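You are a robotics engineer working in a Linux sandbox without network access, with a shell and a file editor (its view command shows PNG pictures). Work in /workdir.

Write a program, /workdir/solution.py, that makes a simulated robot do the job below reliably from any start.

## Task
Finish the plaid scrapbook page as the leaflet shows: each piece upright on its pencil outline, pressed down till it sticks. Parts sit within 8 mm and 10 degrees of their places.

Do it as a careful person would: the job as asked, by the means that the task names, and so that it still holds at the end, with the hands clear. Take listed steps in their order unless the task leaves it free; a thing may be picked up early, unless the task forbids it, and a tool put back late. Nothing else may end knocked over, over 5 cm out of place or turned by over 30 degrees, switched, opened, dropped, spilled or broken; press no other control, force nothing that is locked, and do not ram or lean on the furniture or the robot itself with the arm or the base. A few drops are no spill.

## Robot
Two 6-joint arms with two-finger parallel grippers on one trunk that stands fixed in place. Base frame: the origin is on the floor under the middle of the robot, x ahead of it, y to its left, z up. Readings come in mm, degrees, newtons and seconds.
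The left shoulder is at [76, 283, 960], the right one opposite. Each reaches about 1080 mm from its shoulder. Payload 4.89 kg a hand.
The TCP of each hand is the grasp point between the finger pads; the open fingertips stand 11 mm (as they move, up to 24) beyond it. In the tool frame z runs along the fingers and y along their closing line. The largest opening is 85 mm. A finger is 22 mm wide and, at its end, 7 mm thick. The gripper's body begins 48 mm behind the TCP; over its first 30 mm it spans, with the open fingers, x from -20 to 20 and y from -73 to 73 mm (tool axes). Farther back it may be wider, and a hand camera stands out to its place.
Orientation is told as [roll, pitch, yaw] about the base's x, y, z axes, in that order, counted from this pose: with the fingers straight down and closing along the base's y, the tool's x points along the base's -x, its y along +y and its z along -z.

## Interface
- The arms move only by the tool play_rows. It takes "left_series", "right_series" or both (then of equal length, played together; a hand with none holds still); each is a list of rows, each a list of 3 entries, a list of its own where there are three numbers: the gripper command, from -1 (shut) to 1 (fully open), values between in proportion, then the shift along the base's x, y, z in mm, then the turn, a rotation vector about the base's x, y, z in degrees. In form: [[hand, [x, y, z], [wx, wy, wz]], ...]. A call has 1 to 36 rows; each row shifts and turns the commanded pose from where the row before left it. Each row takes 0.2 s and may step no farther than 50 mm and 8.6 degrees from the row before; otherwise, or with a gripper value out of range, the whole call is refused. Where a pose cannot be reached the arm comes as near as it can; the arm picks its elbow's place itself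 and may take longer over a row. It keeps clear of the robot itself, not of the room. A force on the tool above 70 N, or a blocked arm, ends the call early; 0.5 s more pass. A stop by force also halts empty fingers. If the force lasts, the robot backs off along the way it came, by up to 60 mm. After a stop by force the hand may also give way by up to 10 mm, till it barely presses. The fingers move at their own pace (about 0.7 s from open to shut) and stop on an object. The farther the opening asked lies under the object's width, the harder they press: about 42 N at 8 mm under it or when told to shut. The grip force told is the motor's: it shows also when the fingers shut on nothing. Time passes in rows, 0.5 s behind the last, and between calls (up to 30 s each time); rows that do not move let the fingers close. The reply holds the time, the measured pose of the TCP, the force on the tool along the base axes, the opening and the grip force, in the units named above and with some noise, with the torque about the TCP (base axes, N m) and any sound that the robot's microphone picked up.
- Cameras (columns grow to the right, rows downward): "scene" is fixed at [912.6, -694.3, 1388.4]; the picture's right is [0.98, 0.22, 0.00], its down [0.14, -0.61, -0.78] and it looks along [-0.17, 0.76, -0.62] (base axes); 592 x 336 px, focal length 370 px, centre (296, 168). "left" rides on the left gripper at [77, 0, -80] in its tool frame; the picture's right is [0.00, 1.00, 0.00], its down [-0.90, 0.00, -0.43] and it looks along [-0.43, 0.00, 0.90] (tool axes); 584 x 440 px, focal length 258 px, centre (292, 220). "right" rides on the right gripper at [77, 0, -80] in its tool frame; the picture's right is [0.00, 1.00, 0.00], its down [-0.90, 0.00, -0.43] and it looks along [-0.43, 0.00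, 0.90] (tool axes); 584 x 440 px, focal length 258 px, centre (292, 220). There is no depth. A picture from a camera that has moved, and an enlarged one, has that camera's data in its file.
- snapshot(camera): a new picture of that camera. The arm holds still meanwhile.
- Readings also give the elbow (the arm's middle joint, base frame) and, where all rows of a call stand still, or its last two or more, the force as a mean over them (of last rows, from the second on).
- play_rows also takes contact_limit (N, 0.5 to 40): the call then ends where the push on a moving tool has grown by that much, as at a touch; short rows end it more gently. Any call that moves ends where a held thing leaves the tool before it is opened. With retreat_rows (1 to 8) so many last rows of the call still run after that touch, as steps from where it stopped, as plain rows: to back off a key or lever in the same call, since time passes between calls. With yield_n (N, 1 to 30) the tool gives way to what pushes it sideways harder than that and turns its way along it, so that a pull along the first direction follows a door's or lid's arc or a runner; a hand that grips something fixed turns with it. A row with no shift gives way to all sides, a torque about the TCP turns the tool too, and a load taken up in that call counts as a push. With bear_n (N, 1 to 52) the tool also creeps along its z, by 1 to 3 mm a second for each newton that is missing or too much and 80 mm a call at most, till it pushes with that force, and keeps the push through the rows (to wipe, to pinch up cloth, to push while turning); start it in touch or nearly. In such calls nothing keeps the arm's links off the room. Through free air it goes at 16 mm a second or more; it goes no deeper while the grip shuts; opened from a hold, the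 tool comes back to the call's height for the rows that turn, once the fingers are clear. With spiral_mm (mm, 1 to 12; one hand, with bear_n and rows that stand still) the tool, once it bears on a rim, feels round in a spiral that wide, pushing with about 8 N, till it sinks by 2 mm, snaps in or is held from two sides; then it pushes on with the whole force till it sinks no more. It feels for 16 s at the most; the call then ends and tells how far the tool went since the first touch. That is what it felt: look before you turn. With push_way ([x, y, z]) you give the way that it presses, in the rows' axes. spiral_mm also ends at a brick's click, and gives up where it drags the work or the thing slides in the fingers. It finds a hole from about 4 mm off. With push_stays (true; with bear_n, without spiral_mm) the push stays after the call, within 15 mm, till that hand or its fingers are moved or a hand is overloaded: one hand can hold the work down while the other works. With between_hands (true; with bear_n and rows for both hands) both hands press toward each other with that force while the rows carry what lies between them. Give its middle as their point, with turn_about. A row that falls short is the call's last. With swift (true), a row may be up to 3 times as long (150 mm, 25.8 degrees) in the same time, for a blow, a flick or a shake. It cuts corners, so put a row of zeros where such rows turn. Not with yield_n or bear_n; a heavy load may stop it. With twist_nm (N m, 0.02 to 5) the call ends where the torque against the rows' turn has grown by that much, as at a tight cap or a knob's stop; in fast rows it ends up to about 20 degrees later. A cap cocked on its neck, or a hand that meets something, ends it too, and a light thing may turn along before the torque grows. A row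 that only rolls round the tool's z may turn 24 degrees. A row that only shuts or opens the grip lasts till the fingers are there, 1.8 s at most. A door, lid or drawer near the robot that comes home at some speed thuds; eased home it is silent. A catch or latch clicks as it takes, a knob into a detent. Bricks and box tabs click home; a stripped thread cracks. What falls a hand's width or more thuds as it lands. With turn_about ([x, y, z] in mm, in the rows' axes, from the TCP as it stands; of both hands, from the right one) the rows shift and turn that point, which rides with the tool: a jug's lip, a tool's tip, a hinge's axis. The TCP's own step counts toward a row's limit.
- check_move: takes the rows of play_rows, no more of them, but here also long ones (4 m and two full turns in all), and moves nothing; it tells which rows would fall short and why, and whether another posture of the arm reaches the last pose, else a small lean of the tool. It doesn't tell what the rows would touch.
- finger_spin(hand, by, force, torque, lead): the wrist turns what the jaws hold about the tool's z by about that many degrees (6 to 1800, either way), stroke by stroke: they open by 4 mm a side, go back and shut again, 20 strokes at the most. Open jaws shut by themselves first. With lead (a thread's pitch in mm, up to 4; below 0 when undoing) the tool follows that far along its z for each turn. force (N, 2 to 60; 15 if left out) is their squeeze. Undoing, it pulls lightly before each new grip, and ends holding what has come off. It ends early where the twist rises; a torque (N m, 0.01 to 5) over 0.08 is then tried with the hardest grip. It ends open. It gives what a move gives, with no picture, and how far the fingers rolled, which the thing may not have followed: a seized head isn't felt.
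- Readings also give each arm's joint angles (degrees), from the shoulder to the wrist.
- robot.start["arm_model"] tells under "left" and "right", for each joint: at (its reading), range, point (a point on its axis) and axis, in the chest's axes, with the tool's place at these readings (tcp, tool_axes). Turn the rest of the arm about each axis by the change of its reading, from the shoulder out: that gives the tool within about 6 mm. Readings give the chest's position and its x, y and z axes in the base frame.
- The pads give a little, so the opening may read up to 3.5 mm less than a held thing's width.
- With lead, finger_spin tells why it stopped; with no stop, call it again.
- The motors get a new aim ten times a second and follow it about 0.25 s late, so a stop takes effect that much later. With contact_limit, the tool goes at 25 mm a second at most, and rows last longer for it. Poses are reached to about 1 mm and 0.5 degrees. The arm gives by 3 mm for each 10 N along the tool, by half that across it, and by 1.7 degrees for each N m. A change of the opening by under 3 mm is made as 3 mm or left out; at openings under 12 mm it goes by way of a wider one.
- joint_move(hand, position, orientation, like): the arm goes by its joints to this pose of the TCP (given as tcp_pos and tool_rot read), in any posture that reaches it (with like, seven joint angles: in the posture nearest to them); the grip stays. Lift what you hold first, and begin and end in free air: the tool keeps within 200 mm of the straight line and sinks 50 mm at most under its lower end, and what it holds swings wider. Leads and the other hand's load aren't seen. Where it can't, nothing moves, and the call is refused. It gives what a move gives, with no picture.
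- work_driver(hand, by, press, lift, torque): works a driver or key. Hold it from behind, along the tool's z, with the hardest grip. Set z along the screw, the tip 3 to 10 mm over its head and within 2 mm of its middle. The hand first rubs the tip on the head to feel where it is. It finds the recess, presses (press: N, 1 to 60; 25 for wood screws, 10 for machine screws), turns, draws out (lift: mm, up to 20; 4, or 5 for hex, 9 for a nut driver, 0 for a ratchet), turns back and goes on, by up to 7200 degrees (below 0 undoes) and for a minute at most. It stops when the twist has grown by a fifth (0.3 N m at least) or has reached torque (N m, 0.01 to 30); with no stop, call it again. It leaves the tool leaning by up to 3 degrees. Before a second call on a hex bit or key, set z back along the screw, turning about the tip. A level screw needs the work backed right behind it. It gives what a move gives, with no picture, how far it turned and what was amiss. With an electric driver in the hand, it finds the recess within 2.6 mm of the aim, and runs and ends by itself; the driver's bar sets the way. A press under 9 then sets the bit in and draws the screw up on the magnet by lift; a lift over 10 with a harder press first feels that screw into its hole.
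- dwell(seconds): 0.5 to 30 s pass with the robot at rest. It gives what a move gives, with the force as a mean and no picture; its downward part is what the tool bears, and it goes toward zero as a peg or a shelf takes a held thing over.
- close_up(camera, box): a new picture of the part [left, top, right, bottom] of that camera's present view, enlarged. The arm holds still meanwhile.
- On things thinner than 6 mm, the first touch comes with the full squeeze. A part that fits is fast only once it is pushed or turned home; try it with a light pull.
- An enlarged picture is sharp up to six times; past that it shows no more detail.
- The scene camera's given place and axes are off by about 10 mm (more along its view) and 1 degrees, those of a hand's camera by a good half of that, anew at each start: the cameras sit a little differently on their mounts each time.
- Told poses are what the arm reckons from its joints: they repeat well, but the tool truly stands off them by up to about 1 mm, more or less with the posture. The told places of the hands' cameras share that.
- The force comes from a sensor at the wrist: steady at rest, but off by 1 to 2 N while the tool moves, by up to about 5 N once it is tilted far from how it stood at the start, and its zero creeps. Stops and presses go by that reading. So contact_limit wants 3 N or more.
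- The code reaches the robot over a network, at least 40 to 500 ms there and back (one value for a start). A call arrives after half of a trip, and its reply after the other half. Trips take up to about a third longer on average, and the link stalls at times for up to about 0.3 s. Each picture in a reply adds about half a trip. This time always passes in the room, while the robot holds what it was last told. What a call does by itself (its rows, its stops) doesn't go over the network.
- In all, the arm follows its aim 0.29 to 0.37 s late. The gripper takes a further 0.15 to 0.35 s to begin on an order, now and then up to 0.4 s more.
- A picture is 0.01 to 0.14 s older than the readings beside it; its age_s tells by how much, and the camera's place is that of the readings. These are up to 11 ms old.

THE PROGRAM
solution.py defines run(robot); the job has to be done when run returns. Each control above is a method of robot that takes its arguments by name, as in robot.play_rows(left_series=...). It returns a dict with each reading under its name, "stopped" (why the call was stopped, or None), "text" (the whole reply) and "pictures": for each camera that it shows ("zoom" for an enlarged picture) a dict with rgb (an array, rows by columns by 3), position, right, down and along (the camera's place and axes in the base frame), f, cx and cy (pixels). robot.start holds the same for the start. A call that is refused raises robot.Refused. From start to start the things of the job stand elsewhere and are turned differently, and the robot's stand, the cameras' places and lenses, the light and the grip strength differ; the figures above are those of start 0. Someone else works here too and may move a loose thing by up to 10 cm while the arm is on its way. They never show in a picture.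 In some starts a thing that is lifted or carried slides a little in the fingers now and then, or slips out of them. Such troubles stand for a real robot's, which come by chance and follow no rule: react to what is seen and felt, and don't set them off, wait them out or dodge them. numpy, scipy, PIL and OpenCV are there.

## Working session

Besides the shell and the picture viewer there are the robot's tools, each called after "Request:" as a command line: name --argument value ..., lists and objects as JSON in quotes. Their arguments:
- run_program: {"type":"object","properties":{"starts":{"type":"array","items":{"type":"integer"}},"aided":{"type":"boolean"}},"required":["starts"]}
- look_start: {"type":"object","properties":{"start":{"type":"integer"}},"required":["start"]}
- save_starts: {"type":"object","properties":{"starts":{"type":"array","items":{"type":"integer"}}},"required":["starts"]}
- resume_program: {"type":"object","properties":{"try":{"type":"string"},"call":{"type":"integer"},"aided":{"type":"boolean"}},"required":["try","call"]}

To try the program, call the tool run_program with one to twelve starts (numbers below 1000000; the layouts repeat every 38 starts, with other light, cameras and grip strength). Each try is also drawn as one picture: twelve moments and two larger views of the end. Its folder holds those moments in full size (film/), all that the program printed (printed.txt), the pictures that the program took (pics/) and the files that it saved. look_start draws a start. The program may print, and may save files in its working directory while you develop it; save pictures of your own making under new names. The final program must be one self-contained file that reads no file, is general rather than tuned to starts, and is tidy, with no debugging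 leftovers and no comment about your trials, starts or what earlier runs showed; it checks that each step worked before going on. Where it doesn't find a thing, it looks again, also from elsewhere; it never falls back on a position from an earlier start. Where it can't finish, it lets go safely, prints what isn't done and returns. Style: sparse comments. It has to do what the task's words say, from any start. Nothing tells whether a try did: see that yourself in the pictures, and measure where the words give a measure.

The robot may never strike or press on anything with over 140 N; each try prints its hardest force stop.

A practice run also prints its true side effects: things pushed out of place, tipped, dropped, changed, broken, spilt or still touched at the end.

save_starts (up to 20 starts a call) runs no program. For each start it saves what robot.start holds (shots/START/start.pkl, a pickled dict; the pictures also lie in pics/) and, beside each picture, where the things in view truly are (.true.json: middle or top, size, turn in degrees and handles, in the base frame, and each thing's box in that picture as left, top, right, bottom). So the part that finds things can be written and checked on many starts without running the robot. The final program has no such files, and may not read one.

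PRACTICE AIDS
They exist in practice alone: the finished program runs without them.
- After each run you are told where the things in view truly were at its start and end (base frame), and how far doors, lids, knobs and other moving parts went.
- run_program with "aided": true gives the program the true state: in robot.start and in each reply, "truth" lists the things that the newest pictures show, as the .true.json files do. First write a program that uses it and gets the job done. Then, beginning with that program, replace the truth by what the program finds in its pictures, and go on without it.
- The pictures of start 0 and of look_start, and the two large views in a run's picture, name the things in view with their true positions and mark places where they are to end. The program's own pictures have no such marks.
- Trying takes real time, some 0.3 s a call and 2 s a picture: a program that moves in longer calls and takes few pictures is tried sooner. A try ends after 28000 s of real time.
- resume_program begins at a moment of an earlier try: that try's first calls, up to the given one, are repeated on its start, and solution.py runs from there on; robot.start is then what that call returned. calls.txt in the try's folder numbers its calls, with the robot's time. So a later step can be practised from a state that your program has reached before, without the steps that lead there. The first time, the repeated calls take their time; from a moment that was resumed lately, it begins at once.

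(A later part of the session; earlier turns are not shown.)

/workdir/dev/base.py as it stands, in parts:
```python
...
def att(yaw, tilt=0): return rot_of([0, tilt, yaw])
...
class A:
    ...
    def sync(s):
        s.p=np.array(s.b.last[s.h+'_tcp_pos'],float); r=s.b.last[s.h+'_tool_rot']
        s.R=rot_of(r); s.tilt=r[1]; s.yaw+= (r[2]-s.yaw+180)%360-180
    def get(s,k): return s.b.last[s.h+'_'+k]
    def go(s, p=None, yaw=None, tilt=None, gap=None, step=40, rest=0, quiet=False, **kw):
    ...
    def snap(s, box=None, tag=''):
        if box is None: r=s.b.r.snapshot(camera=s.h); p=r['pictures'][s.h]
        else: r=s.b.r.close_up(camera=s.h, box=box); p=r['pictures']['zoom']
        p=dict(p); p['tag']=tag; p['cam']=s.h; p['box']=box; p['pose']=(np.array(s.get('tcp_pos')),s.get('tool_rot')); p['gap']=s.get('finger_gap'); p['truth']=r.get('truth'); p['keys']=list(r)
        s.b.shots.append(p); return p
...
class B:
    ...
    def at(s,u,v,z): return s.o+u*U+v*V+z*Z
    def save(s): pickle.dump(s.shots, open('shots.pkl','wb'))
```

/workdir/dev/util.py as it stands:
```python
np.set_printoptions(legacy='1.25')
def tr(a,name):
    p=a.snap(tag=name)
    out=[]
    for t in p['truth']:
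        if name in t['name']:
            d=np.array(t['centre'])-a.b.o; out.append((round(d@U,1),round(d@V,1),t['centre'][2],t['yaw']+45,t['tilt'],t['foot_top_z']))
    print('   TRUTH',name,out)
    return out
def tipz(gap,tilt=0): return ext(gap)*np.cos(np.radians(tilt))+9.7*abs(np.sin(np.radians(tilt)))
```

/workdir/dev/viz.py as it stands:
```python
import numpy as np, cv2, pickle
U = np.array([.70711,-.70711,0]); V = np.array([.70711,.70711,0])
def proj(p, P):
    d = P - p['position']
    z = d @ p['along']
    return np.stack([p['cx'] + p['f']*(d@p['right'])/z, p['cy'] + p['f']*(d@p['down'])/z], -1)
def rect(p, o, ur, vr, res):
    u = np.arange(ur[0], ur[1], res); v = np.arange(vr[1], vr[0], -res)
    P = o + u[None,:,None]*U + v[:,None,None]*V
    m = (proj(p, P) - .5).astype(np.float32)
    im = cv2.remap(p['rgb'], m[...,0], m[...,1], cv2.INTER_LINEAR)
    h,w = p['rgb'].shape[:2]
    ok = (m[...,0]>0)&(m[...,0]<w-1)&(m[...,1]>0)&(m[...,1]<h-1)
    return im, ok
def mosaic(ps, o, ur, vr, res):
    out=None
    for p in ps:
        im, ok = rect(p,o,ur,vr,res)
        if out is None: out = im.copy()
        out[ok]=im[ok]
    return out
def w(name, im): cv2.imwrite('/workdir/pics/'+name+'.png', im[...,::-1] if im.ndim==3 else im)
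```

View /workdir/runs/011_start0/film.png

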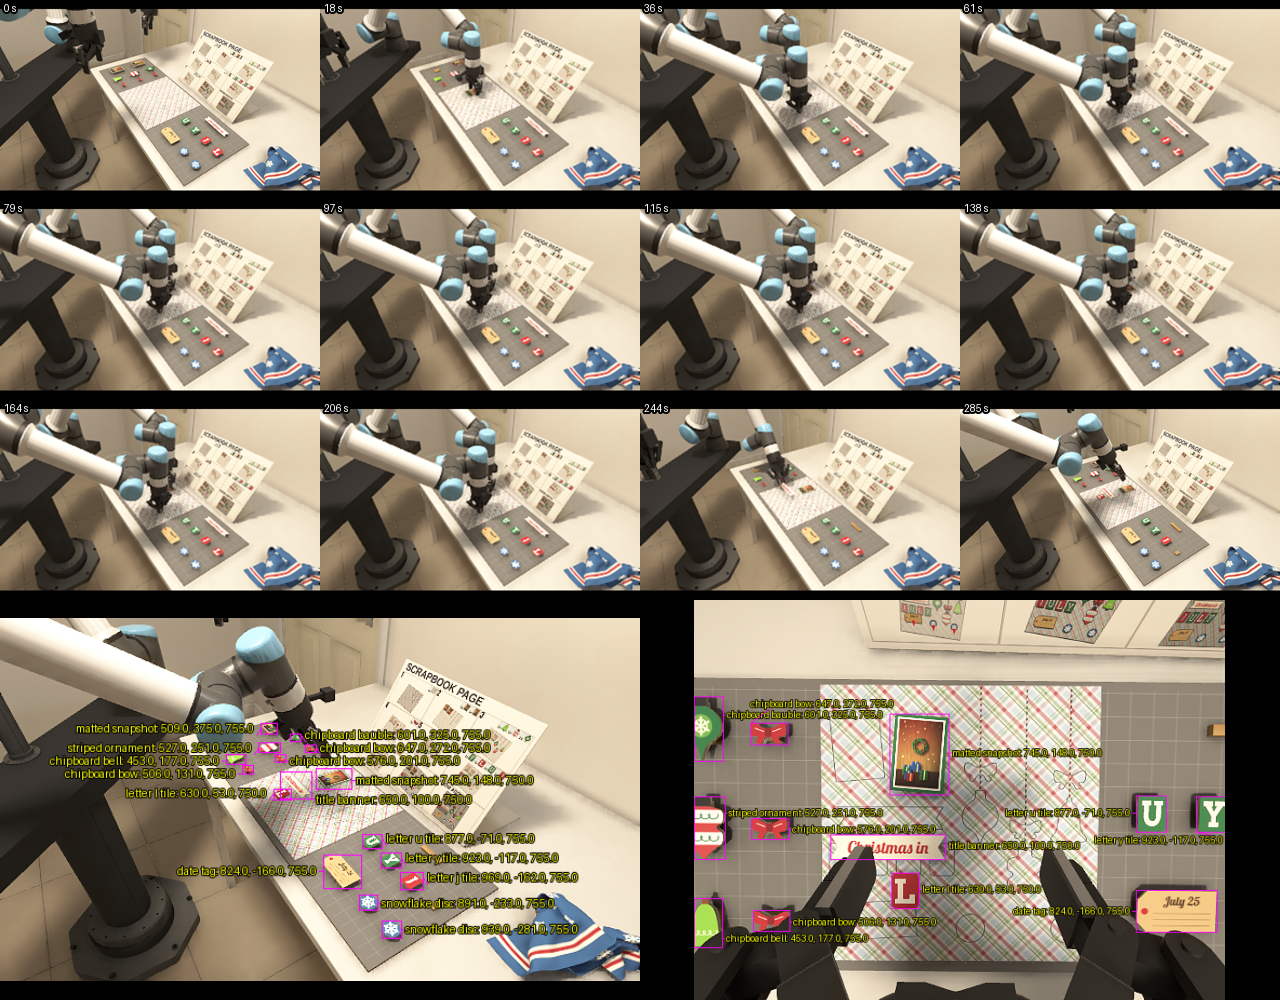

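```bash
cd /workdir; python3 - <<'E'
import pickle,sys
sys.path.insert(0,'dev')
from viz import *
S=pickle.load(open(f'runs/009_start0/shots.pkl','rb'))
print([(i,s['tag'],round(s['pose'][0][2],1)) for i,s in enumerate(S)])
ims=[]
for i in (1,2,3,4,6,8,9,10,11):
    im=cv2.resize(S[i]['rgb'][110:330,110:400],None,fx=2,fy=2,interpolation=cv2.INTER_CUBIC)
    cv2.putText(im,f"{i} z{S[i]['pose'][0][2]}",(10,30),0,1,(255,255,0),2)
    ims.append(im)
w('a',np.vstack([np.hstack(ims[i:i+3]) for i in (0,3,6)]))
E
```

```text
[(0, 'snapshot', np.float64(827.9)), (1, 'snapshot', np.float64(802.1)), (2, 'snapshot', np.float64(768.8)), (3, 'snapshot', np.float64(773.7)), (4, 'snapshot', np.float64(774.0)), (5, 'snapshot', np.float64(773.5)), (6, 'snapshot', np.float64(773.3)), (7, 'snapshot', np.float64(773.7)), (8, 'snapshot', np.float64(769.8)), (9, 'snapshot', np.float64(781.3)), (10, 'snapshot', np.float64(827.9)), (11, 'bell', np.float64(826.9)), (12, 'bell', np.float64(802.2)), (13, 'bell', np.float64(771.5)), (14, 'bell', np.float64(775.8)), (15, 'bell', np.float64(774.9)), (16, 'bell', np.float64(785.0)), (17, 'bell', np.float64(827.4)), (18, 'bow', np.float64(827.9)), (19, 'bow', np.float64(802.1)), (20, 'bow', np.float64(771.6)), (21, 'bow', np.float64(776.5)), (22, 'bow', np.float64(776.8)), (23, 'bow', np.float64(776.1)), (24, 'bow', np.float64(776.5)), (25, 'bow', np.float64(777.0)), (26, 'bow', np.float64(776.8)), (27, 'bow', np.float64(776.7)), (28, 'bow', np.float64(827.4)), (29, 'banner', np.float64(822.4)), (30, 'banner', np.float64(778.6)), (31, 'banner', np.float64(780.7)), (32, 'banner', np.float64(780.6)), (33, 'banner', np.float64(786.0)), (34, 'banner', np.float64(802.4)), (35, 'banner', np.float64(802.5)), (36, 'banner', np.float64(795.7)), (37, 'banner', np.float64(844.6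))]
```

View /workdir/pics/a.png

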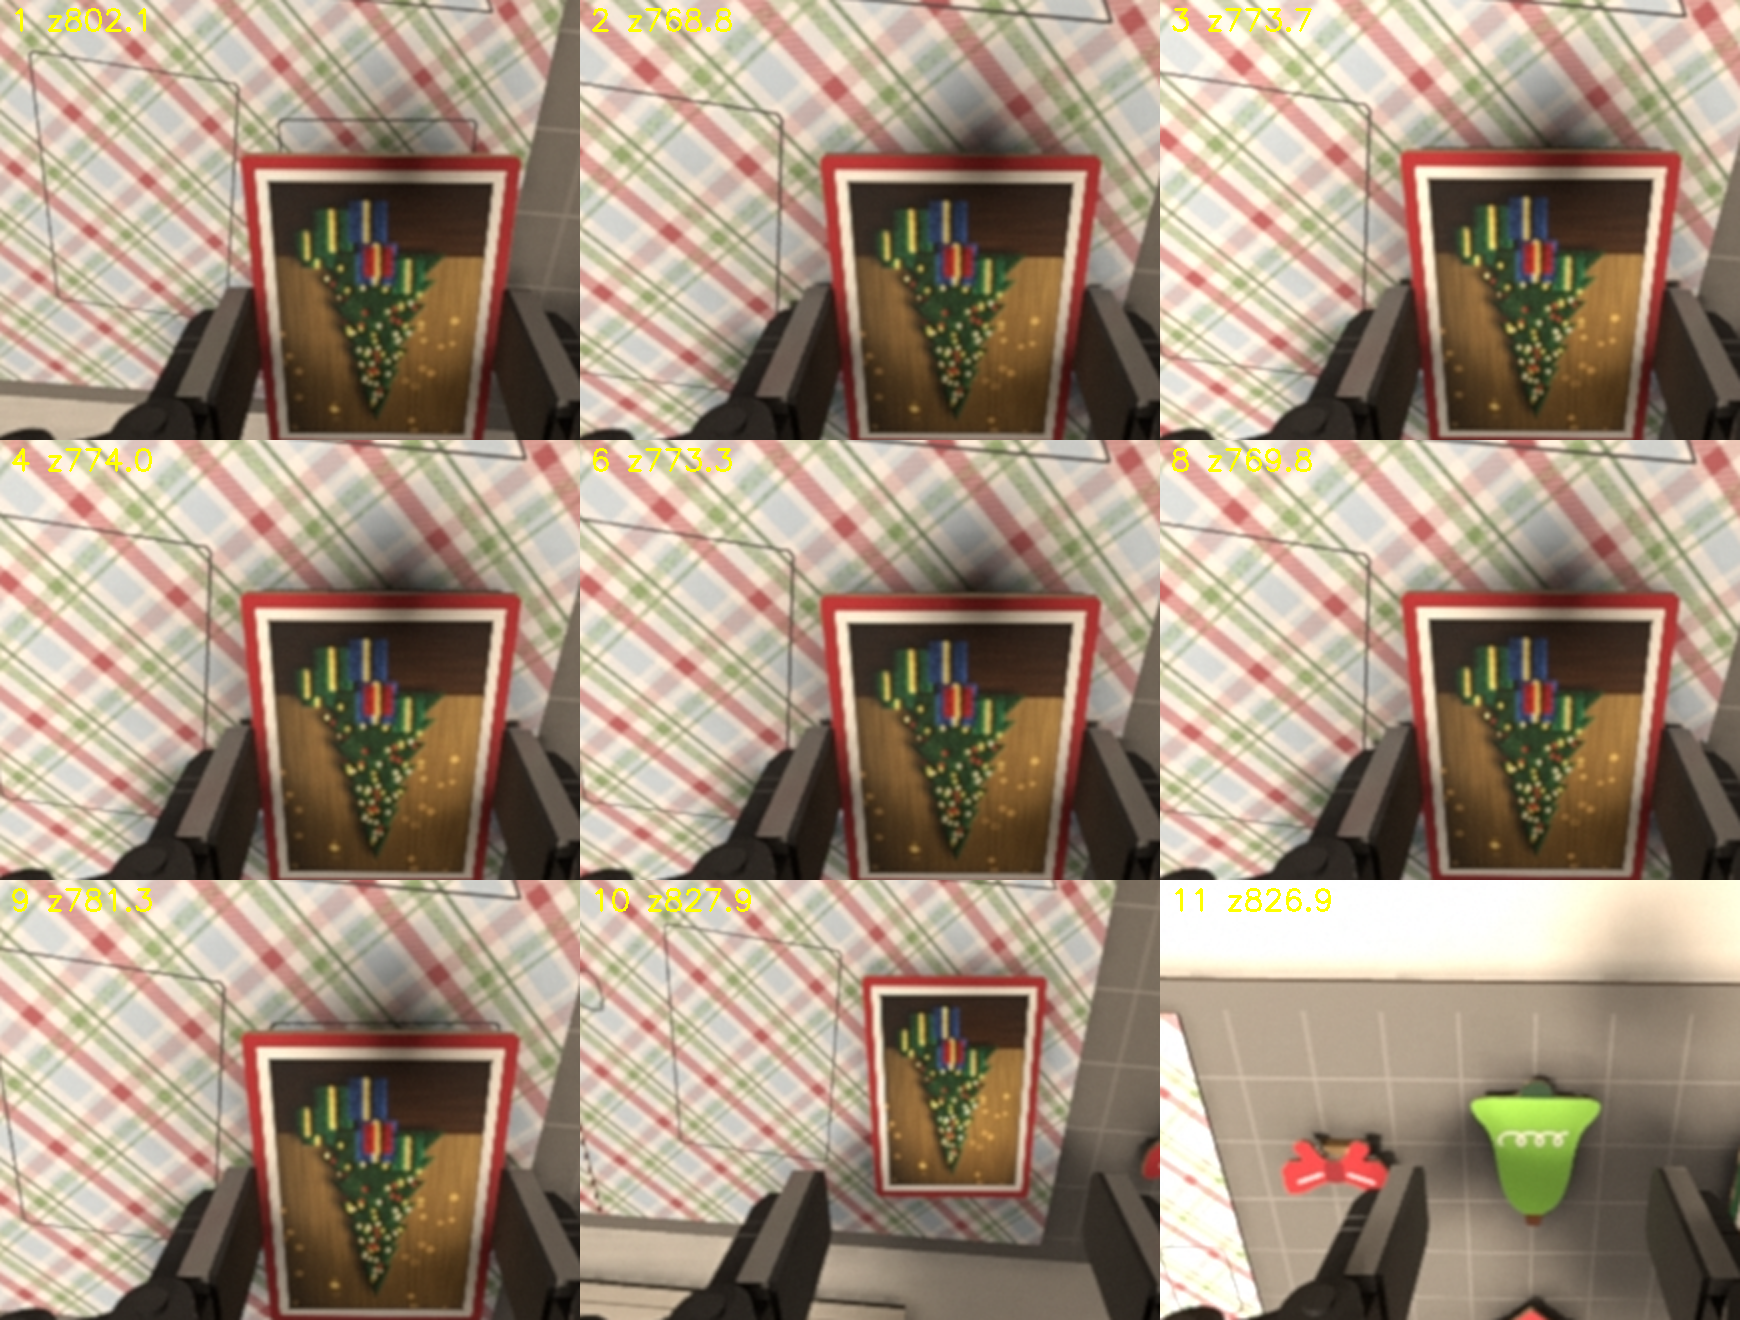

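```bash
cd /workdir; cat > dev/e8.py <<'E'
def run(robot):
    b=B(robot); L,R=b.L,b.Rt
    R.go([400,-330,1100],0,0,quiet=True)
    a=L
    def pick(src,W,z=10.5,yaw=45):
        a.go(b.at(*src,60),yaw,0,gap=W+12,quiet=True); a.sync()
        a.go(b.at(*src,z-5.3+tipz(W)),yaw,0,step=15,rest=1,quiet=True)
        a.go(gap=W-4,rest=1,quiet=True)
    def put(dst,ang,W):
        a.go(a.p+25*Z,step=10,quiet=True)
        a.go(b.at(*dst,50),45+ang,step=25,rest=1,quiet=True)
        a.go(b.at(*dst,tipz(W)+1.2),step=8,rest=1,quiet=True)
        a.go(gap=W+5,rest=1,quiet=True)
        a.go(b.at(*dst,50),quiet=True)
    def press(at,F,rows=5):
        a.go(b.at(*at,45),gap=0,quiet=True); a.sync()
        a.go(b.at(*at,5+24.2+1.5),step=8,quiet=True)
        r=a.go(rest=rows,bear_n=F,quiet=True); a.sync()
        print('PRESS',F,rows,a.get('wrist_force'))
        a.go(b.at(*at,50),quiet=True); a.sync()
    def where():
        p=a.snap(); o={}
        for t in p['truth']:
            d=np.array(t['centre'])-b.o
            if abs(d@U)<160: o[t['name'][-6:]]=(round(d@U,1),round(d@V,1),t['yaw']+45)
        print('   ',o); return o['bauble']
    def nudge(s,n=3,d=2):
        u,v,_=where(); start=(u-s*(21+7+1.5),v+3)
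        a.go(b.at(*start,50),gap=0,quiet=True); a.sync()
        a.go(b.at(*start,24.2+1.3),step=8,quiet=True)
        out=[]
        for i in range(n):
            r=a.go(a.p+s*d*U,rest=3,quiet=True); F=np.array(r['left_mean force'])
            out.append((round(F@U,2),round(F[2],2)))
            if np.hypot(F[0],F[1])>15: break
        print('NUDGE',s,out)
        a.go(b.at(*start,24.2+1.3),quiet=True); a.go(b.at(*start,50),quiet=True)
        return where()
    pick((-200,-100),37.6); put((22,-45),0,37.6)
    pick((-270,108),42); put((20,10.5),0,42)
    a.go(gap=0,rest=3,quiet=True)
    s=1; u,v,_=nudge(s)
    for F in (2,4,6,10,20):
        press((u,v+3),F); s=-s; u,v,_=nudge(s)
    R.go(b.at(120,-110,60),-45,0,gap=0,quiet=True); R.go(rest=2,quiet=True); R.sync()
    R.go(b.at(120,-110,24.2+1.5),step=8,quiet=True)
    R.go(rest=5,bear_n=45,push_stays=True)
    u,v,_=nudge(-s,10,1)
    press((u,v+3),35); u,v,_=nudge(s,10,1)
    R.sync(); R.go(R.p+60*Z,quiet=True); R.sync(); R.go([400,-330,1100],0,0,quiet=True)
    a.go(b.at(0,0,150),gap=85,quiet=True)
    b.save()
E
cat dev/base.py dev/util.py dev/e8.py > solution.py
```

```text
(no output)
```

Request:
run_program --starts '[0,3]' --aided true

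```text
start 0: the program ran to its end; ended at 183 s after 135 calls; force stops 0; side effects: none; picture: runs/012_start0/film.png
truly, at the start (base frame, mm): chipboard bauble middle [601.0, 325.0, 755.0], turned -45.0 degrees; striped ornament middle [527.0, 251.0, 755.0], turned -45.0 degrees; chipboard bell middle [453.0, 177.0, 755.0], turned -45.0 degrees; chipboard bow middle [647.0, 272.0, 755.0], turned -45.0 degrees; chipboard bow middle [576.0, 201.0, 755.0], turned -45.0 degrees; chipboard bow middle [505.0, 131.0, 755.0], turned -45.0 degrees; matted snapshot middle [509.0, 375.0, 755.0], turned -45.0 degrees; matted snapshot middle [407.0, 272.0, 755.0], turned -45.0 degrees; title banner middle [1008.0, -74.0, 755.0], turned -45.0 degrees; letter j tile middle [969.0, -163.0, 755.0], turned -45.0 degrees; letter u tile middle [877.0, -71.0, 755.0], turned -45.0 degrees; letter l tile middle [1015.0, -209.0, 755.0], turned -45.0 degrees; letter y tile middle [923.0, -117.0, 755.0], turned -45.0 degrees; date tag middle [824.0, -166.0, 755.0], turned -45.0 degrees; snowflake disc middle [891.0, -233.0, 755.0], turned -45.0 degrees; snowflake disc middle [939.0, -281.0, 755.0], turned -45.0 degrees
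truly, at the end (base frame, mm): chipboard bauble middle [739.0, 55.0, 750.0], turned -44.0 degrees; striped ornament middle [527.0, 251.0, 755.0], turned -45.0 degrees; chipboard bell middle [453.0, 177.0, 755.0], turned -45.0 degrees; chipboard bow middle [647.0, 272.0, 755.0], turned -45.0 degrees; chipboard bow middle [576.0, 201.0, 755.0], turned -45.0 degrees; chipboard bow middle [705.0, 15.0, 750.0], turned -45.0 degrees; matted snapshot middle [509.0, 375.0, 755.0], turned -45.0 degrees; matted snapshot middle [407.0, 272.0, 755.0], turned -45.0 degrees; title banner middle [1008.0, -74.0, 755.0], turned -45.0 degrees; letter j tile middle [969.0, -163.0, 755.0], turned -45.0 degrees; letter u tile middle [877.0, -71.0, 755.0], turned -45.0 degrees; letter l tile middle [1015.0, -209.0, 755.0], turned -45.0 degrees; letter y tile middle [923.0, -117.0, 755.0], turned -45.0 degrees; date tag middle [824.0, -166.0, 755.0], turned -45.0 degrees; snowflake disc middle [891.0, -233.0, 755.0], turned -45.0 degrees; snowflake disc middle [939.0, -281.0, 755.0], turned -45.0 degrees
    {'bauble': (21.4, 6.8, 0.0), 'rd bow': (22.8, -45.6, 0.0)}
NUDGE 1 [(-0.28, -0.25), (-0.3, -0.33), (-0.51, -0.2)]
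    {'bauble': (25.6, 6.8, 0.0), 'rd bow': (22.8, -45.6, 0.0)}
PRESS 2 5 [-0.2, 0.7, 3.2]
    {'bauble': (25.6, 6.8, 0.0), 'rd bow': (22.8, -45.6, 0.0)}
NUDGE -1 [(-0.07, -0.1), (0.18, -0.2), (0.83, -0.03)]
    {'bauble': (22.8, 6.8, 0.0), 'rd bow': (20.0, -45.6, 0.0)}
PRESS 4 5 [-1.0, 0.7, 4.7]
    {'bauble': (22.8, 6.8, 0.0), 'rd bow': (20.0, -45.6, 0.0)}
NUDGE 1 [(-0.54, 0.12), (-1.26, 0.24), (-1.43, 0.24)]
    {'bauble': (25.6, 6.8, 0.0), 'rd bow': (22.8, -45.6, 0.0)}
PRESS 6 5 [-1.5, 1.6, 6.3]
    {'bauble': (25.6, 6.8, 0.0), 'rd bow': (22.8, -45.6, 0.0)}
NUDGE -1 [(-0.03, -0.13), (0.78, 0.06), (0.53, 0.04)]
    {'bauble': (22.8, 6.8, 0.0), 'rd bow': (20.7, -46.3, 0.0)}
PRESS 10 5 [-2.7, 1.9, 10.4]
    {'bauble': (22.8, 6.8, 0.0), 'rd bow': (20.7, -46.3, 0.0)}
NUDGE 1 [(-0.16, 0.1), (-0.88, 0.23), (-1.0, 0.25)]
    {'bauble': (26.4, 6.1, 0.0), 'rd bow': (23.5, -46.3, 0.0)}
PRESS 20 5 [-5.6, 2.8, 20.3]
    {'bauble': (26.4, 6.1, 0.0), 'rd bow': (23.5, -46.3, 0.0)}
NUDGE -1 [(-0.08, 0.25), (0.77, 0.13), (0.9, 0.22)]
    {'bauble': (22.8, 6.8, 0.0), 'rd bow': (20.0, -45.6, 0.0)}
right t 127.9 to [ 725.2 -102.3  773.2] -44.7 0.2 -> [726.0, -101.8, 771.1] [0.2, 0.0, -44.6] F [-11.7, -4.3, 42.9] gap 0.0 32.0  []
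    {'bauble': (23.5, 7.5, 1.0), 'rd bow': (20.7, -44.9, 0.0)}
NUDGE 1 [(0.11, 0.29), (-0.3, 0.04), (-0.98, 0.36), (-3.2, 1.08), (-6.39, 1.85), (-7.09, 2.02), (-8.78, 2.42), (-9.11, 2.57), (-9.07, 2.5), (-10.88, 2.67)]
    {'bauble': (26.4, 10.3, 0.0), 'rd bow': (23.5, -42.0, 0.0)}
PRESS 35 5 [-10.6, 4.4, 35.2]
    {'bauble': (26.4, 10.3, 0.0), 'rd bow': (23.5, -42.0, 0.0)}
NUDGE -1 [(0.08, 0.53), (0.21, 0.49), (0.42, 0.43), (0.45, 0.64), (2.67, 0.31), (4.08, 0.23), (0.52, 0.03), (0.28, 0.03), (0.25, -0.02), (0.16, 0.23)]
    {'bauble': (18.6, 11.0, 1.0), 'rd bow': (22.8, -41.3, 0.0)}

start 3: the program crashed; ended at 33 s after 19 calls; force stops 0; side effects: none; picture: runs/012_start3/film.png
truly, at the start (base frame, mm): chipboard bauble middle [566.0, 290.0, 755.0], turned -45.0 degrees; striped ornament middle [492.0, 216.0, 755.0], turned -45.0 degrees; chipboard bell middle [417.0, 141.0, 755.0], turned -45.0 degrees; chipboard bow middle [611.0, 237.0, 755.0], turned -45.0 degrees; chipboard bow middle [541.0, 166.0, 755.0], turned -45.0 degrees; chipboard bow middle [470.0, 95.0, 755.0], turned -45.0 degrees; matted snapshot middle [474.0, 339.0, 755.0], turned -45.0 degrees; matted snapshot middle [371.0, 237.0, 755.0], turned -45.0 degrees; title banner middle [972.0, -110.0, 755.0], turned -45.0 degrees; letter j tile middle [933.0, -198.0, 755.0], turned -45.0 degrees; letter u tile middle [841.0, -106.0, 755.0], turned -45.0 degrees; letter l tile middle [979.0, -244.0, 755.0], turned -45.0 degrees; letter y tile middle [887.0, -152.0, 755.0], turned -45.0 degrees; date tag middle [788.0, -202.0, 755.0], turned -45.0 degrees; snowflake disc middle [856.0, -269.0, 755.0], turned -45.0 degrees; snowflake disc middle [904.0, -317.0, 755.0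], turned -45.0 degrees
truly, at the end (base frame, mm): chipboard bauble middle [566.0, 290.0, 755.0], turned -45.0 degrees; striped ornament middle [492.0, 215.0, 755.0], turned -45.0 degrees; chipboard bell middle [417.0, 141.0, 755.0], turned -45.0 degrees; chipboard bow middle [611.0, 237.0, 755.0], turned -45.0 degrees; chipboard bow middle [541.0, 166.0, 755.0], turned -45.0 degrees; chipboard bow middle [666.0, -24.0, 750.0], turned -46.0 degrees; matted snapshot middle [474.0, 339.0, 755.0], turned -45.0 degrees; matted snapshot middle [371.0, 237.0, 755.0], turned -45.0 degrees; title banner middle [972.0, -110.0, 755.0], turned -45.0 degrees; letter j tile middle [933.0, -198.0, 755.0], turned -45.0 degrees; letter u tile middle [841.0, -106.0, 755.0], turned -45.0 degrees; letter l tile middle [979.0, -244.0, 755.0], turned -45.0 degrees; letter y tile middle [887.0, -152.0, 755.0], turned -45.0 degrees; date tag middle [788.0, -202.0, 755.0], turned -45.0 degrees; snowflake disc middle [856.0, -269.0, 755.0], turned -45.0 degrees; snowflake disc middle [904.0, -317.0, 755.0], turned -45.0 degrees
    {'rd bow': (22.8, -45.6, -1.0)}
Traceback (most recent call last):
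  File "solution.py", line 102, in run
    s=1; u,v,_=nudge(s)
               ~~~~~^^^
  File "solution.py", line 88, in nudge
    u,v,_=where(); start=(u-s*(21+7+1.5),v+3)
          ~~~~~^^
  File "solution.py", line 86, in where
    print('   ',o); return o['bauble']
                           ~^^^^^^^^^^
KeyError: 'bauble'
```

```bash
cd /workdir; cat runs/012_start3/calls.txt; ls runs/012_start3/film runs/012_start3/pics
```

```text
1 2.1 s play_rows
2 4.8 s play_rows
3 6.3 s play_rows
4 7.8 s play_rows
5 9.2 s play_rows
6 12.1 s play_rows
7 13.8 s play_rows
8 15.3 s play_rows
9 16.2 s play_rows
10 18.7 s play_rows
11 20.3 s play_rows
12 22.0 s play_rows
13 23.3 s play_rows
14 26.8 s play_rows
15 28.6 s play_rows
16 30.1 s play_rows
17 31.0 s play_rows
18 33.1 s play_rows
19 33.2 s snapshot
runs/012_start3/film:
00_0s.png
01_6s.png
02_6s.png
03_12s.png
04_12s.png
05_19s.png
06_19s.png
07_27s.png
08_27s.png
09_33s.png
10_33s.png
11_33s.png

runs/012_start3/pics:
000_left.json
000_left.png
000_right.json
000_right.png
000_scene.json
000_scene.png
024_left.json
024_left.png
```

View /workdir/runs/012_start3/film.png

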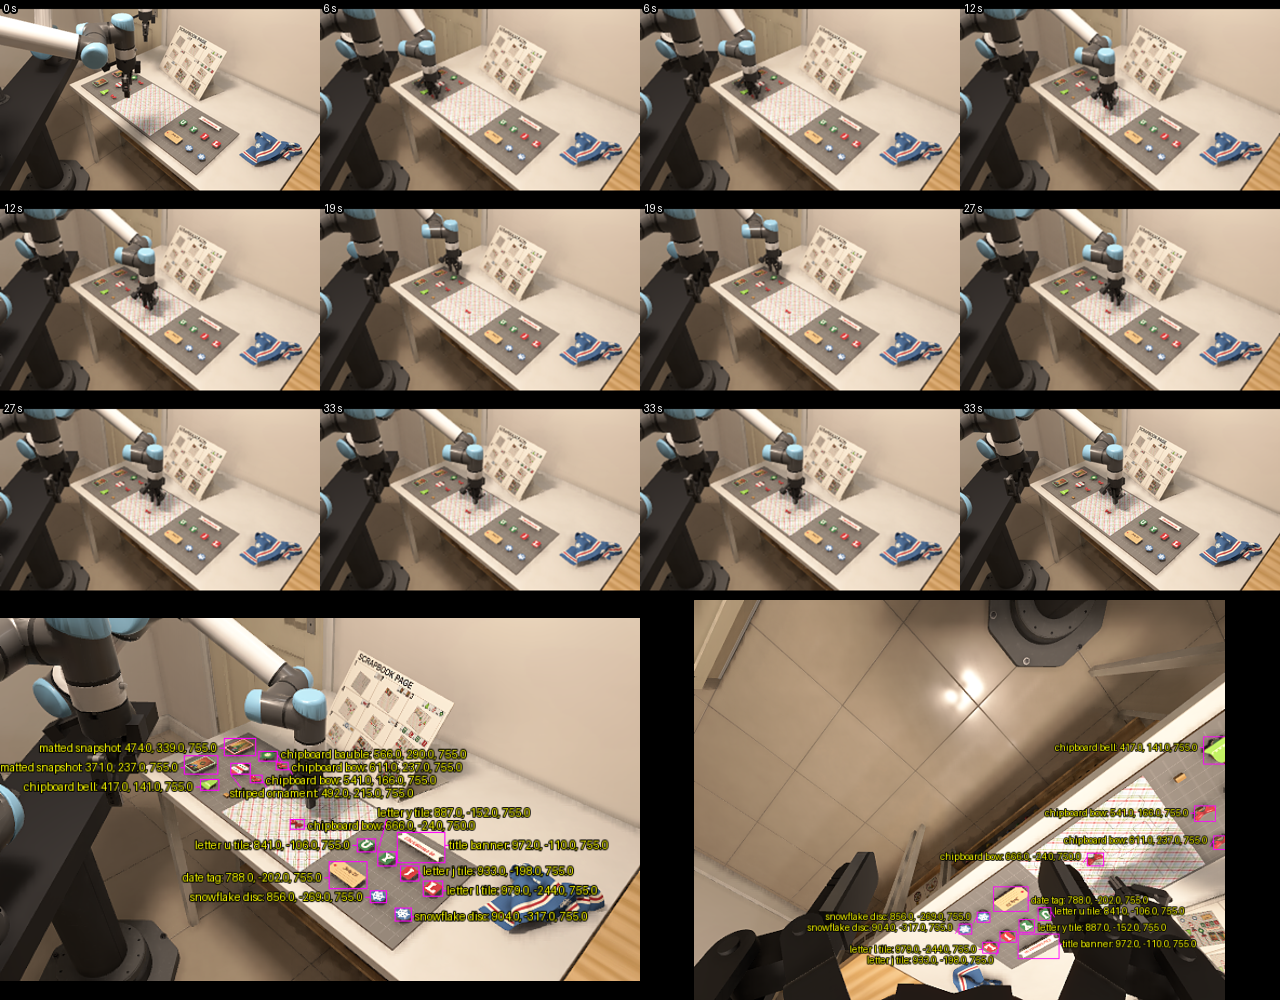

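```bash
cd /workdir; cat > solution.py <<'E'
def run(robot):
    def show(r): print(r['time_s'], r['left_tcp_pos'], r['left_tool_rot'], r['left_finger_gap'], r['left_grip_force'], r['left_wrist_force'], r['stopped'])
    show(robot.start)
    g=38/42.5-1
    show(robot.play_rows(left_series=[[g,[0,0,0],[0,0,0]]]*2))
    robot.snapshot(camera='left')
    show(robot.play_rows(left_series=[[g,[0,0,25/3],[0,0,0]]]*3))
    robot.snapshot(camera='left')
    print(robot.play_rows(left_series=[[g,[0,0,1],[0,0,0]]]*3)['text'])
E
```

```text
(no output)
```

Request:
resume_program --try "012_start3" --call 11

```text
start 3: the program ran to its end; ended at 25 s after 5 calls; force stops 0; side effects: none; picture: runs/013_start3/film.png
truly, at the start (base frame, mm): chipboard bauble middle [566.0, 290.0, 755.0], turned -45.0 degrees; striped ornament middle [492.0, 216.0, 755.0], turned -45.0 degrees; chipboard bell middle [417.0, 141.0, 755.0], turned -45.0 degrees; chipboard bow middle [611.0, 237.0, 755.0], turned -45.0 degrees; chipboard bow middle [541.0, 166.0, 755.0], turned -45.0 degrees; chipboard bow middle [470.0, 95.0, 755.0], turned -45.0 degrees; matted snapshot middle [474.0, 339.0, 755.0], turned -45.0 degrees; matted snapshot middle [371.0, 237.0, 755.0], turned -45.0 degrees; title banner middle [972.0, -110.0, 755.0], turned -45.0 degrees; letter j tile middle [933.0, -198.0, 755.0], turned -45.0 degrees; letter u tile middle [841.0, -106.0, 755.0], turned -45.0 degrees; letter l tile middle [979.0, -244.0, 755.0], turned -45.0 degrees; letter y tile middle [887.0, -152.0, 755.0], turned -45.0 degrees; date tag middle [788.0, -202.0, 755.0], turned -45.0 degrees; snowflake disc middle [856.0, -269.0, 755.0], turned -45.0 degrees; snowflake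 disc middle [904.0, -317.0, 755.0], turned -45.0 degrees
truly, at the end (base frame, mm): chipboard bauble middle [566.0, 290.0, 755.0], turned -45.0 degrees; striped ornament middle [492.0, 215.0, 755.0], turned -45.0 degrees; chipboard bell middle [417.0, 141.0, 755.0], turned -45.0 degrees; chipboard bow middle [611.0, 237.0, 755.0], turned -45.0 degrees; chipboard bow middle [541.0, 166.0, 755.0], turned -45.0 degrees; chipboard bow middle [666.0, -24.0, 750.0], turned -46.0 degrees; matted snapshot middle [474.0, 339.0, 755.0], turned -45.0 degrees; matted snapshot middle [371.0, 237.0, 755.0], turned -45.0 degrees; title banner middle [972.0, -110.0, 755.0], turned -45.0 degrees; letter j tile middle [933.0, -198.0, 755.0], turned -45.0 degrees; letter u tile middle [841.0, -106.0, 755.0], turned -45.0 degrees; letter l tile middle [979.0, -244.0, 755.0], turned -45.0 degrees; letter y tile middle [887.0, -152.0, 755.0], turned -45.0 degrees; date tag middle [788.0, -202.0, 755.0], turned -45.0 degrees; snowflake disc middle [856.0, -269.0, 755.0], turned -45.0 degrees; snowflake disc middle [904.0, -317.0, 755.0], turned -45.0 degrees
20.3 [567.1, 291.5, 775.3] [0.0, 0.2, 45.0] 54.2 0.1 [0.0, -0.2, 0.6] None
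22.0 [567.2, 291.5, 775.5] [0.3, -0.1, 45.0] 41.7 20.2 [0.3, -0.4, 1.1] None
23.5 [567.3, 291.3, 800.8] [0.2, -0.2, 45.0] 38.2 0.0 [0.3, 0.1, -0.1] stopped in row 3 (left hand): the held thing left the tool; the commanded pose is now the measured one
time_s: 24.9
left_tcp_pos: [567.4, 291.3, 803.6]
left_tool_rot: [0.2, -0.2, 45.0]
left_wrist_force: [0.4, 0.0, -0.3]
left_moment: [-0.03, 0.07, -0.01]
left_finger_gap: 38.2
left_grip_force: 0.1
left_joint angles: [-0.4, 22.5, 0.0, 119.1, 141.6, 90.3, 44.5]
left_elbow: [223.0, 414.0, 1353.1]
right_tcp_pos: [400.5, -329.3, 1099.6]
right_tool_rot: [0.0, 0.0, 0.0]
right_wrist_force: [0.7, 0.1, 0.3]
right_moment: [0.0, 0.11, 0.02]
right_finger_gap: 85.0
right_grip_force: 0.0
right_joint angles: [-7.4, -23.0, 0.0, 114.4, 91.4, 90.0, -7.4]
right_elbow: [-104.0, -392.1, 1351.1]
left joints allow a turn about the tool's z of: [220.0, -130.0]
chest position: [-0.1, 0.1, 960.1]
chest axes: [[1.0, 0.0, 0.0], [0.0, 1.0, 0.0], [0.0, 0.0, 1.0]]
```

```bash
cd /workdir; ls runs/013_start3/pics; python3 - <<'E'
import cv2,glob,numpy as np
f=sorted(glob.glob('runs/013_start3/pics/*left.png'))[-2:]
cv2.imwrite('pics/a.png',np.hstack([cv2.resize(cv2.imread(x)[160:360,170:420],None,fx=3.4,fy=3.4,interpolation=cv2.INTER_CUBIC) for x in f]))
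E
```

```text
017_left.json
017_left.png
019_left.json
019_left.png
```

View /workdir/pics/a.png

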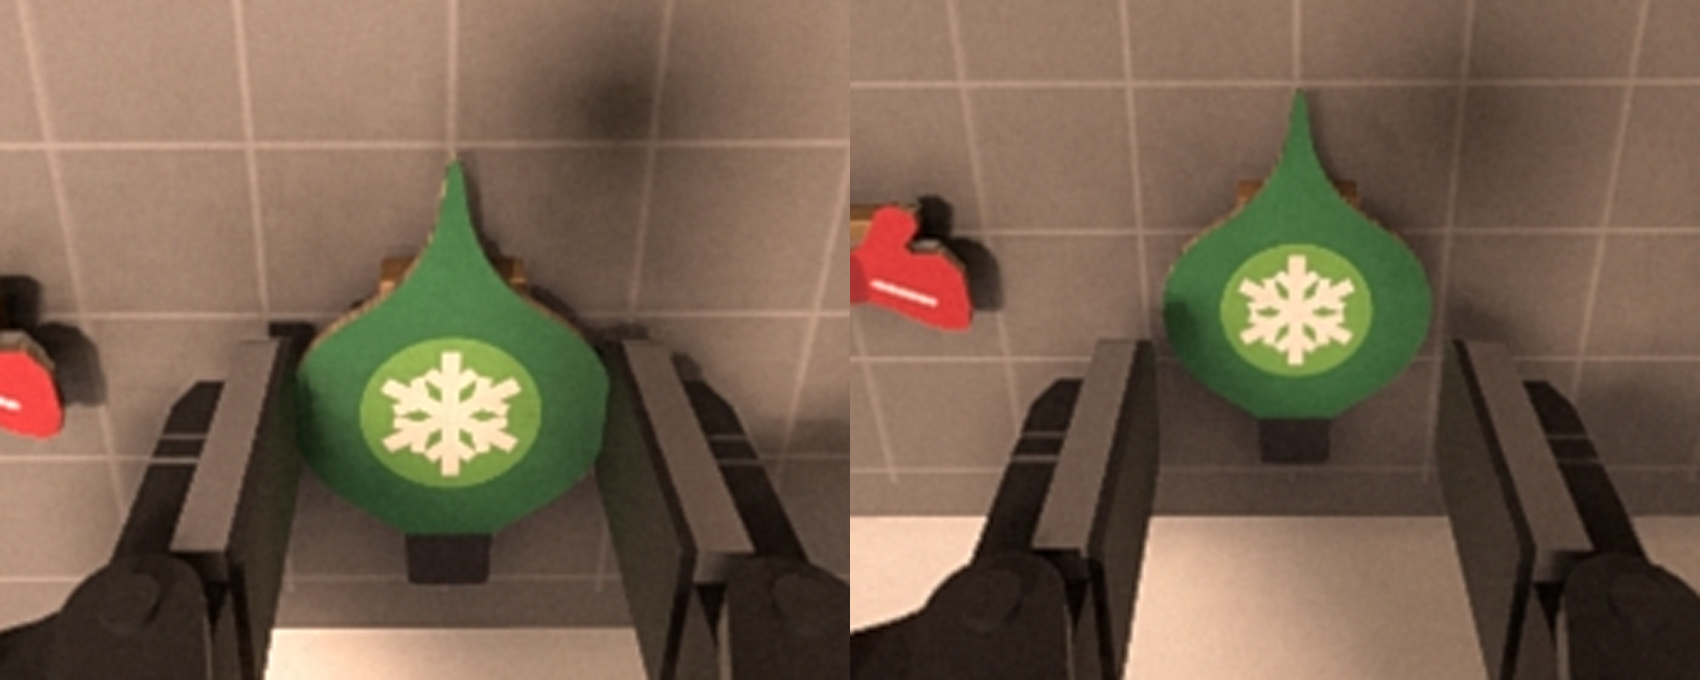

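```bash
cd /workdir; cat > solution.py <<'E'
def run(robot):
    def show(r): print(r['time_s'], r['left_tcp_pos'], r['left_finger_gap'], r['left_grip_force'], r['left_wrist_force'], r['stopped']); return r
    def mv(gap,dz,n=1,rest=1): return robot.play_rows(left_series=[[gap/42.5-1,[0,0,dz/n],[0,0,0]]]*n+[[gap/42.5-1,[0,0,0],[0,0,0]]]*rest)
    r=robot.start
    for z in (772.5,773.5,774.5,775.4,776.0,776.6,777.2,775.4):
        r=mv(54,z-r['left_tcp_pos'][2],2)
        print('depth',round(758-(z-22.4),1)); show(mv(38,0))
        r=show(mv(38,4,2))
        if not r['stopped']: r=mv(38,-4,2)
        r=mv(54,0)
E
```

```text
(no output)
```

Request:
resume_program --try "012_start3" --call 11

```text
start 3: the program ran to its end; ended at 77 s after 40 calls; force stops 0; side effects: none; picture: runs/014_start3/film.png
truly, at the start (base frame, mm): chipboard bauble middle [566.0, 290.0, 755.0], turned -45.0 degrees; striped ornament middle [492.0, 216.0, 755.0], turned -45.0 degrees; chipboard bell middle [417.0, 141.0, 755.0], turned -45.0 degrees; chipboard bow middle [611.0, 237.0, 755.0], turned -45.0 degrees; chipboard bow middle [541.0, 166.0, 755.0], turned -45.0 degrees; chipboard bow middle [470.0, 95.0, 755.0], turned -45.0 degrees; matted snapshot middle [474.0, 339.0, 755.0], turned -45.0 degrees; matted snapshot middle [371.0, 237.0, 755.0], turned -45.0 degrees; title banner middle [972.0, -110.0, 755.0], turned -45.0 degrees; letter j tile middle [933.0, -198.0, 755.0], turned -45.0 degrees; letter u tile middle [841.0, -106.0, 755.0], turned -45.0 degrees; letter l tile middle [979.0, -244.0, 755.0], turned -45.0 degrees; letter y tile middle [887.0, -152.0, 755.0], turned -45.0 degrees; date tag middle [788.0, -202.0, 755.0], turned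 -45.0 degrees; snowflake disc middle [856.0, -269.0, 755.0], turned -45.0 degrees; snowflake disc middle [904.0, -317.0, 755.0], turned -45.0 degrees
truly, at the end (base frame, mm): chipboard bauble middle [566.0, 290.0, 755.0], turned -45.0 degrees; striped ornament middle [492.0, 216.0, 755.0], turned -45.0 degrees; chipboard bell middle [417.0, 141.0, 755.0], turned -45.0 degrees; chipboard bow middle [611.0, 237.0, 755.0], turned -45.0 degrees; chipboard bow middle [541.0, 166.0, 755.0], turned -45.0 degrees; chipboard bow middle [666.0, -24.0, 750.0], turned -46.0 degrees; matted snapshot middle [474.0, 339.0, 755.0], turned -45.0 degrees; matted snapshot middle [371.0, 237.0, 755.0], turned -45.0 degrees; title banner middle [972.0, -110.0, 755.0], turned -45.0 degrees; letter j tile middle [933.0, -198.0, 755.0], turned -45.0 degrees; letter u tile middle [841.0, -106.0, 755.0], turned -45.0 degrees; letter l tile middle [979.0, -244.0, 755.0], turned -45.0 degrees; letter y tile middle [887.0, -152.0, 755.0], turned -45.0 degrees; date tag middle [788.0, -201.0, 755.0], turned -45.0 degrees; snowflake disc middle [856.0, -269.0, 755.0], turned -45.0 degrees; snowflake disc middle [904.0, -317.0, 755.0], turned -45.0 degrees
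depth 7.9
23.5 [567.0, 291.2, 772.6] 41.7 20.2 [0.1, -0.6, 1.1] None
24.8 [568.2, 291.3, 777.0] 41.7 20.3 [0.3, 0.2, 0.4] None
depth 6.9
30.6 [567.2, 291.4, 773.9] 41.7 20.1 [0.0, -0.1, -0.8] None
32.0 [567.1, 291.4, 776.9] 41.7 20.3 [0.2, -0.3, 0.2] None
depth 5.9
37.8 [567.0, 291.3, 774.0] 41.7 20.5 [-0.3, -0.1, 0.7] None
39.1 [567.3, 291.5, 777.8] 41.7 20.3 [0.1, -0.3, 0.4] None
depth 5.0
44.8 [567.2, 291.4, 775.2] 41.7 19.9 [-0.1, -0.4, 0.1] None
46.1 [567.2, 291.3, 779.0] 41.7 20.3 [0.3, 0.0, -0.2] None
depth 4.4
51.5 [566.9, 291.3, 776.0] 41.7 20.8 [0.3, -0.3, 1.0] None
52.9 [567.2, 291.4, 779.8] 41.7 20.2 [0.1, -0.2, 1.1] None
depth 3.8
58.7 [567.1, 291.3, 776.2] 41.7 20.3 [0.4, 0.1, 0.2] None
60.0 [567.2, 291.5, 780.0] 41.7 20.3 [0.1, 0.2, 0.9] None
depth 3.2
66.1 [567.1, 291.5, 777.5] 41.7 20.1 [0.7, -0.4, 0.4] None
67.4 [567.0, 291.5, 780.5] 41.7 20.0 [-0.4, -0.1, 0.1] None
depth 5.0
73.2 [567.3, 291.7, 776.4] 41.7 20.1 [0.2, -0.4, 1.4] None
74.5 [567.3, 291.6, 780.3] 41.7 20.8 [-0.4, 0.1, 0.0] None
```

```bash
cd /workdir; cat > dev/e9.py <<'E'
def ik(side,p,R):
    W=p-242.2*R[:,2]-[60,420*side,960]
    th=np.arctan2(W[1],W[0])+side*np.arcsin(134/np.hypot(*W[:2]))
    n=np.array([-np.sin(th),np.cos(th),0]); a=np.cross(R[:,2],n); a/=np.linalg.norm(a)
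    return 817-np.linalg.norm(W-100*a+134*side*n)
def run(robot):
    b=B(robot); L,R=b.L,b.Rt
    def look(a,cam,yaw,tilt,tag):
        s=1 if a is L else -1; Q=att(yaw,tilt); p=b.at(*cam)-Q@[77,0,-80.]
        d=np.array([60-p[0],420*s-p[1],0]); d/=np.linalg.norm(d)
        while ik(s,p,Q)<15: p=p+5*d
        a.go(p,yaw,tilt,gap=85,rest=2,quiet=True,step=48); a.snap(tag=tag)
    L.go([400,330,1100],0,0,quiet=True)
    R.go([680,-40,1200],0,0,rest=2,quiet=True); R.snap(tag='lookout')
    for a in (R,L):
        for cam,yaw,tilt in [((0,0,300),-45,20),((0,70,250),-135,0),((-100,-100,150),-135,0),((-100,-110,150),45,0),((90,-60,240),45,0),((-90,40,240),45,0),((20,0,340),135,0)]:
            look(a,cam,yaw,tilt,'cal')
        a.go(b.at(0,0,80),45,0,gap=0,quiet=True); a.go(b.at(0,0,24.2+5),step=15,quiet=True)
        a.go(b.at(0,0,24.2-5),step=1,contact_limit=3); a.snap(tag='touch'); a.go(b.at(0,0,80),quiet=True)
        look(a,(-280 if a is L else 280,-60,380),45,0,'wide')
        for u,v in ([(-370,-70),(-270,0),(-200,100)] if a is L else [(205,20),(235,-85),(330,-85)]):
            look(a,(u-50,v-77,10+170),45,0,'look1'); look(a,(u,v-77,10+135),45,0,'look2')
        a.go([400,330 if a is L else -330,1100],0,0,quiet=True)
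    b.save()
E
cat dev/base.py dev/util.py dev/e9.py > solution.py
```

```text
(no output)
```

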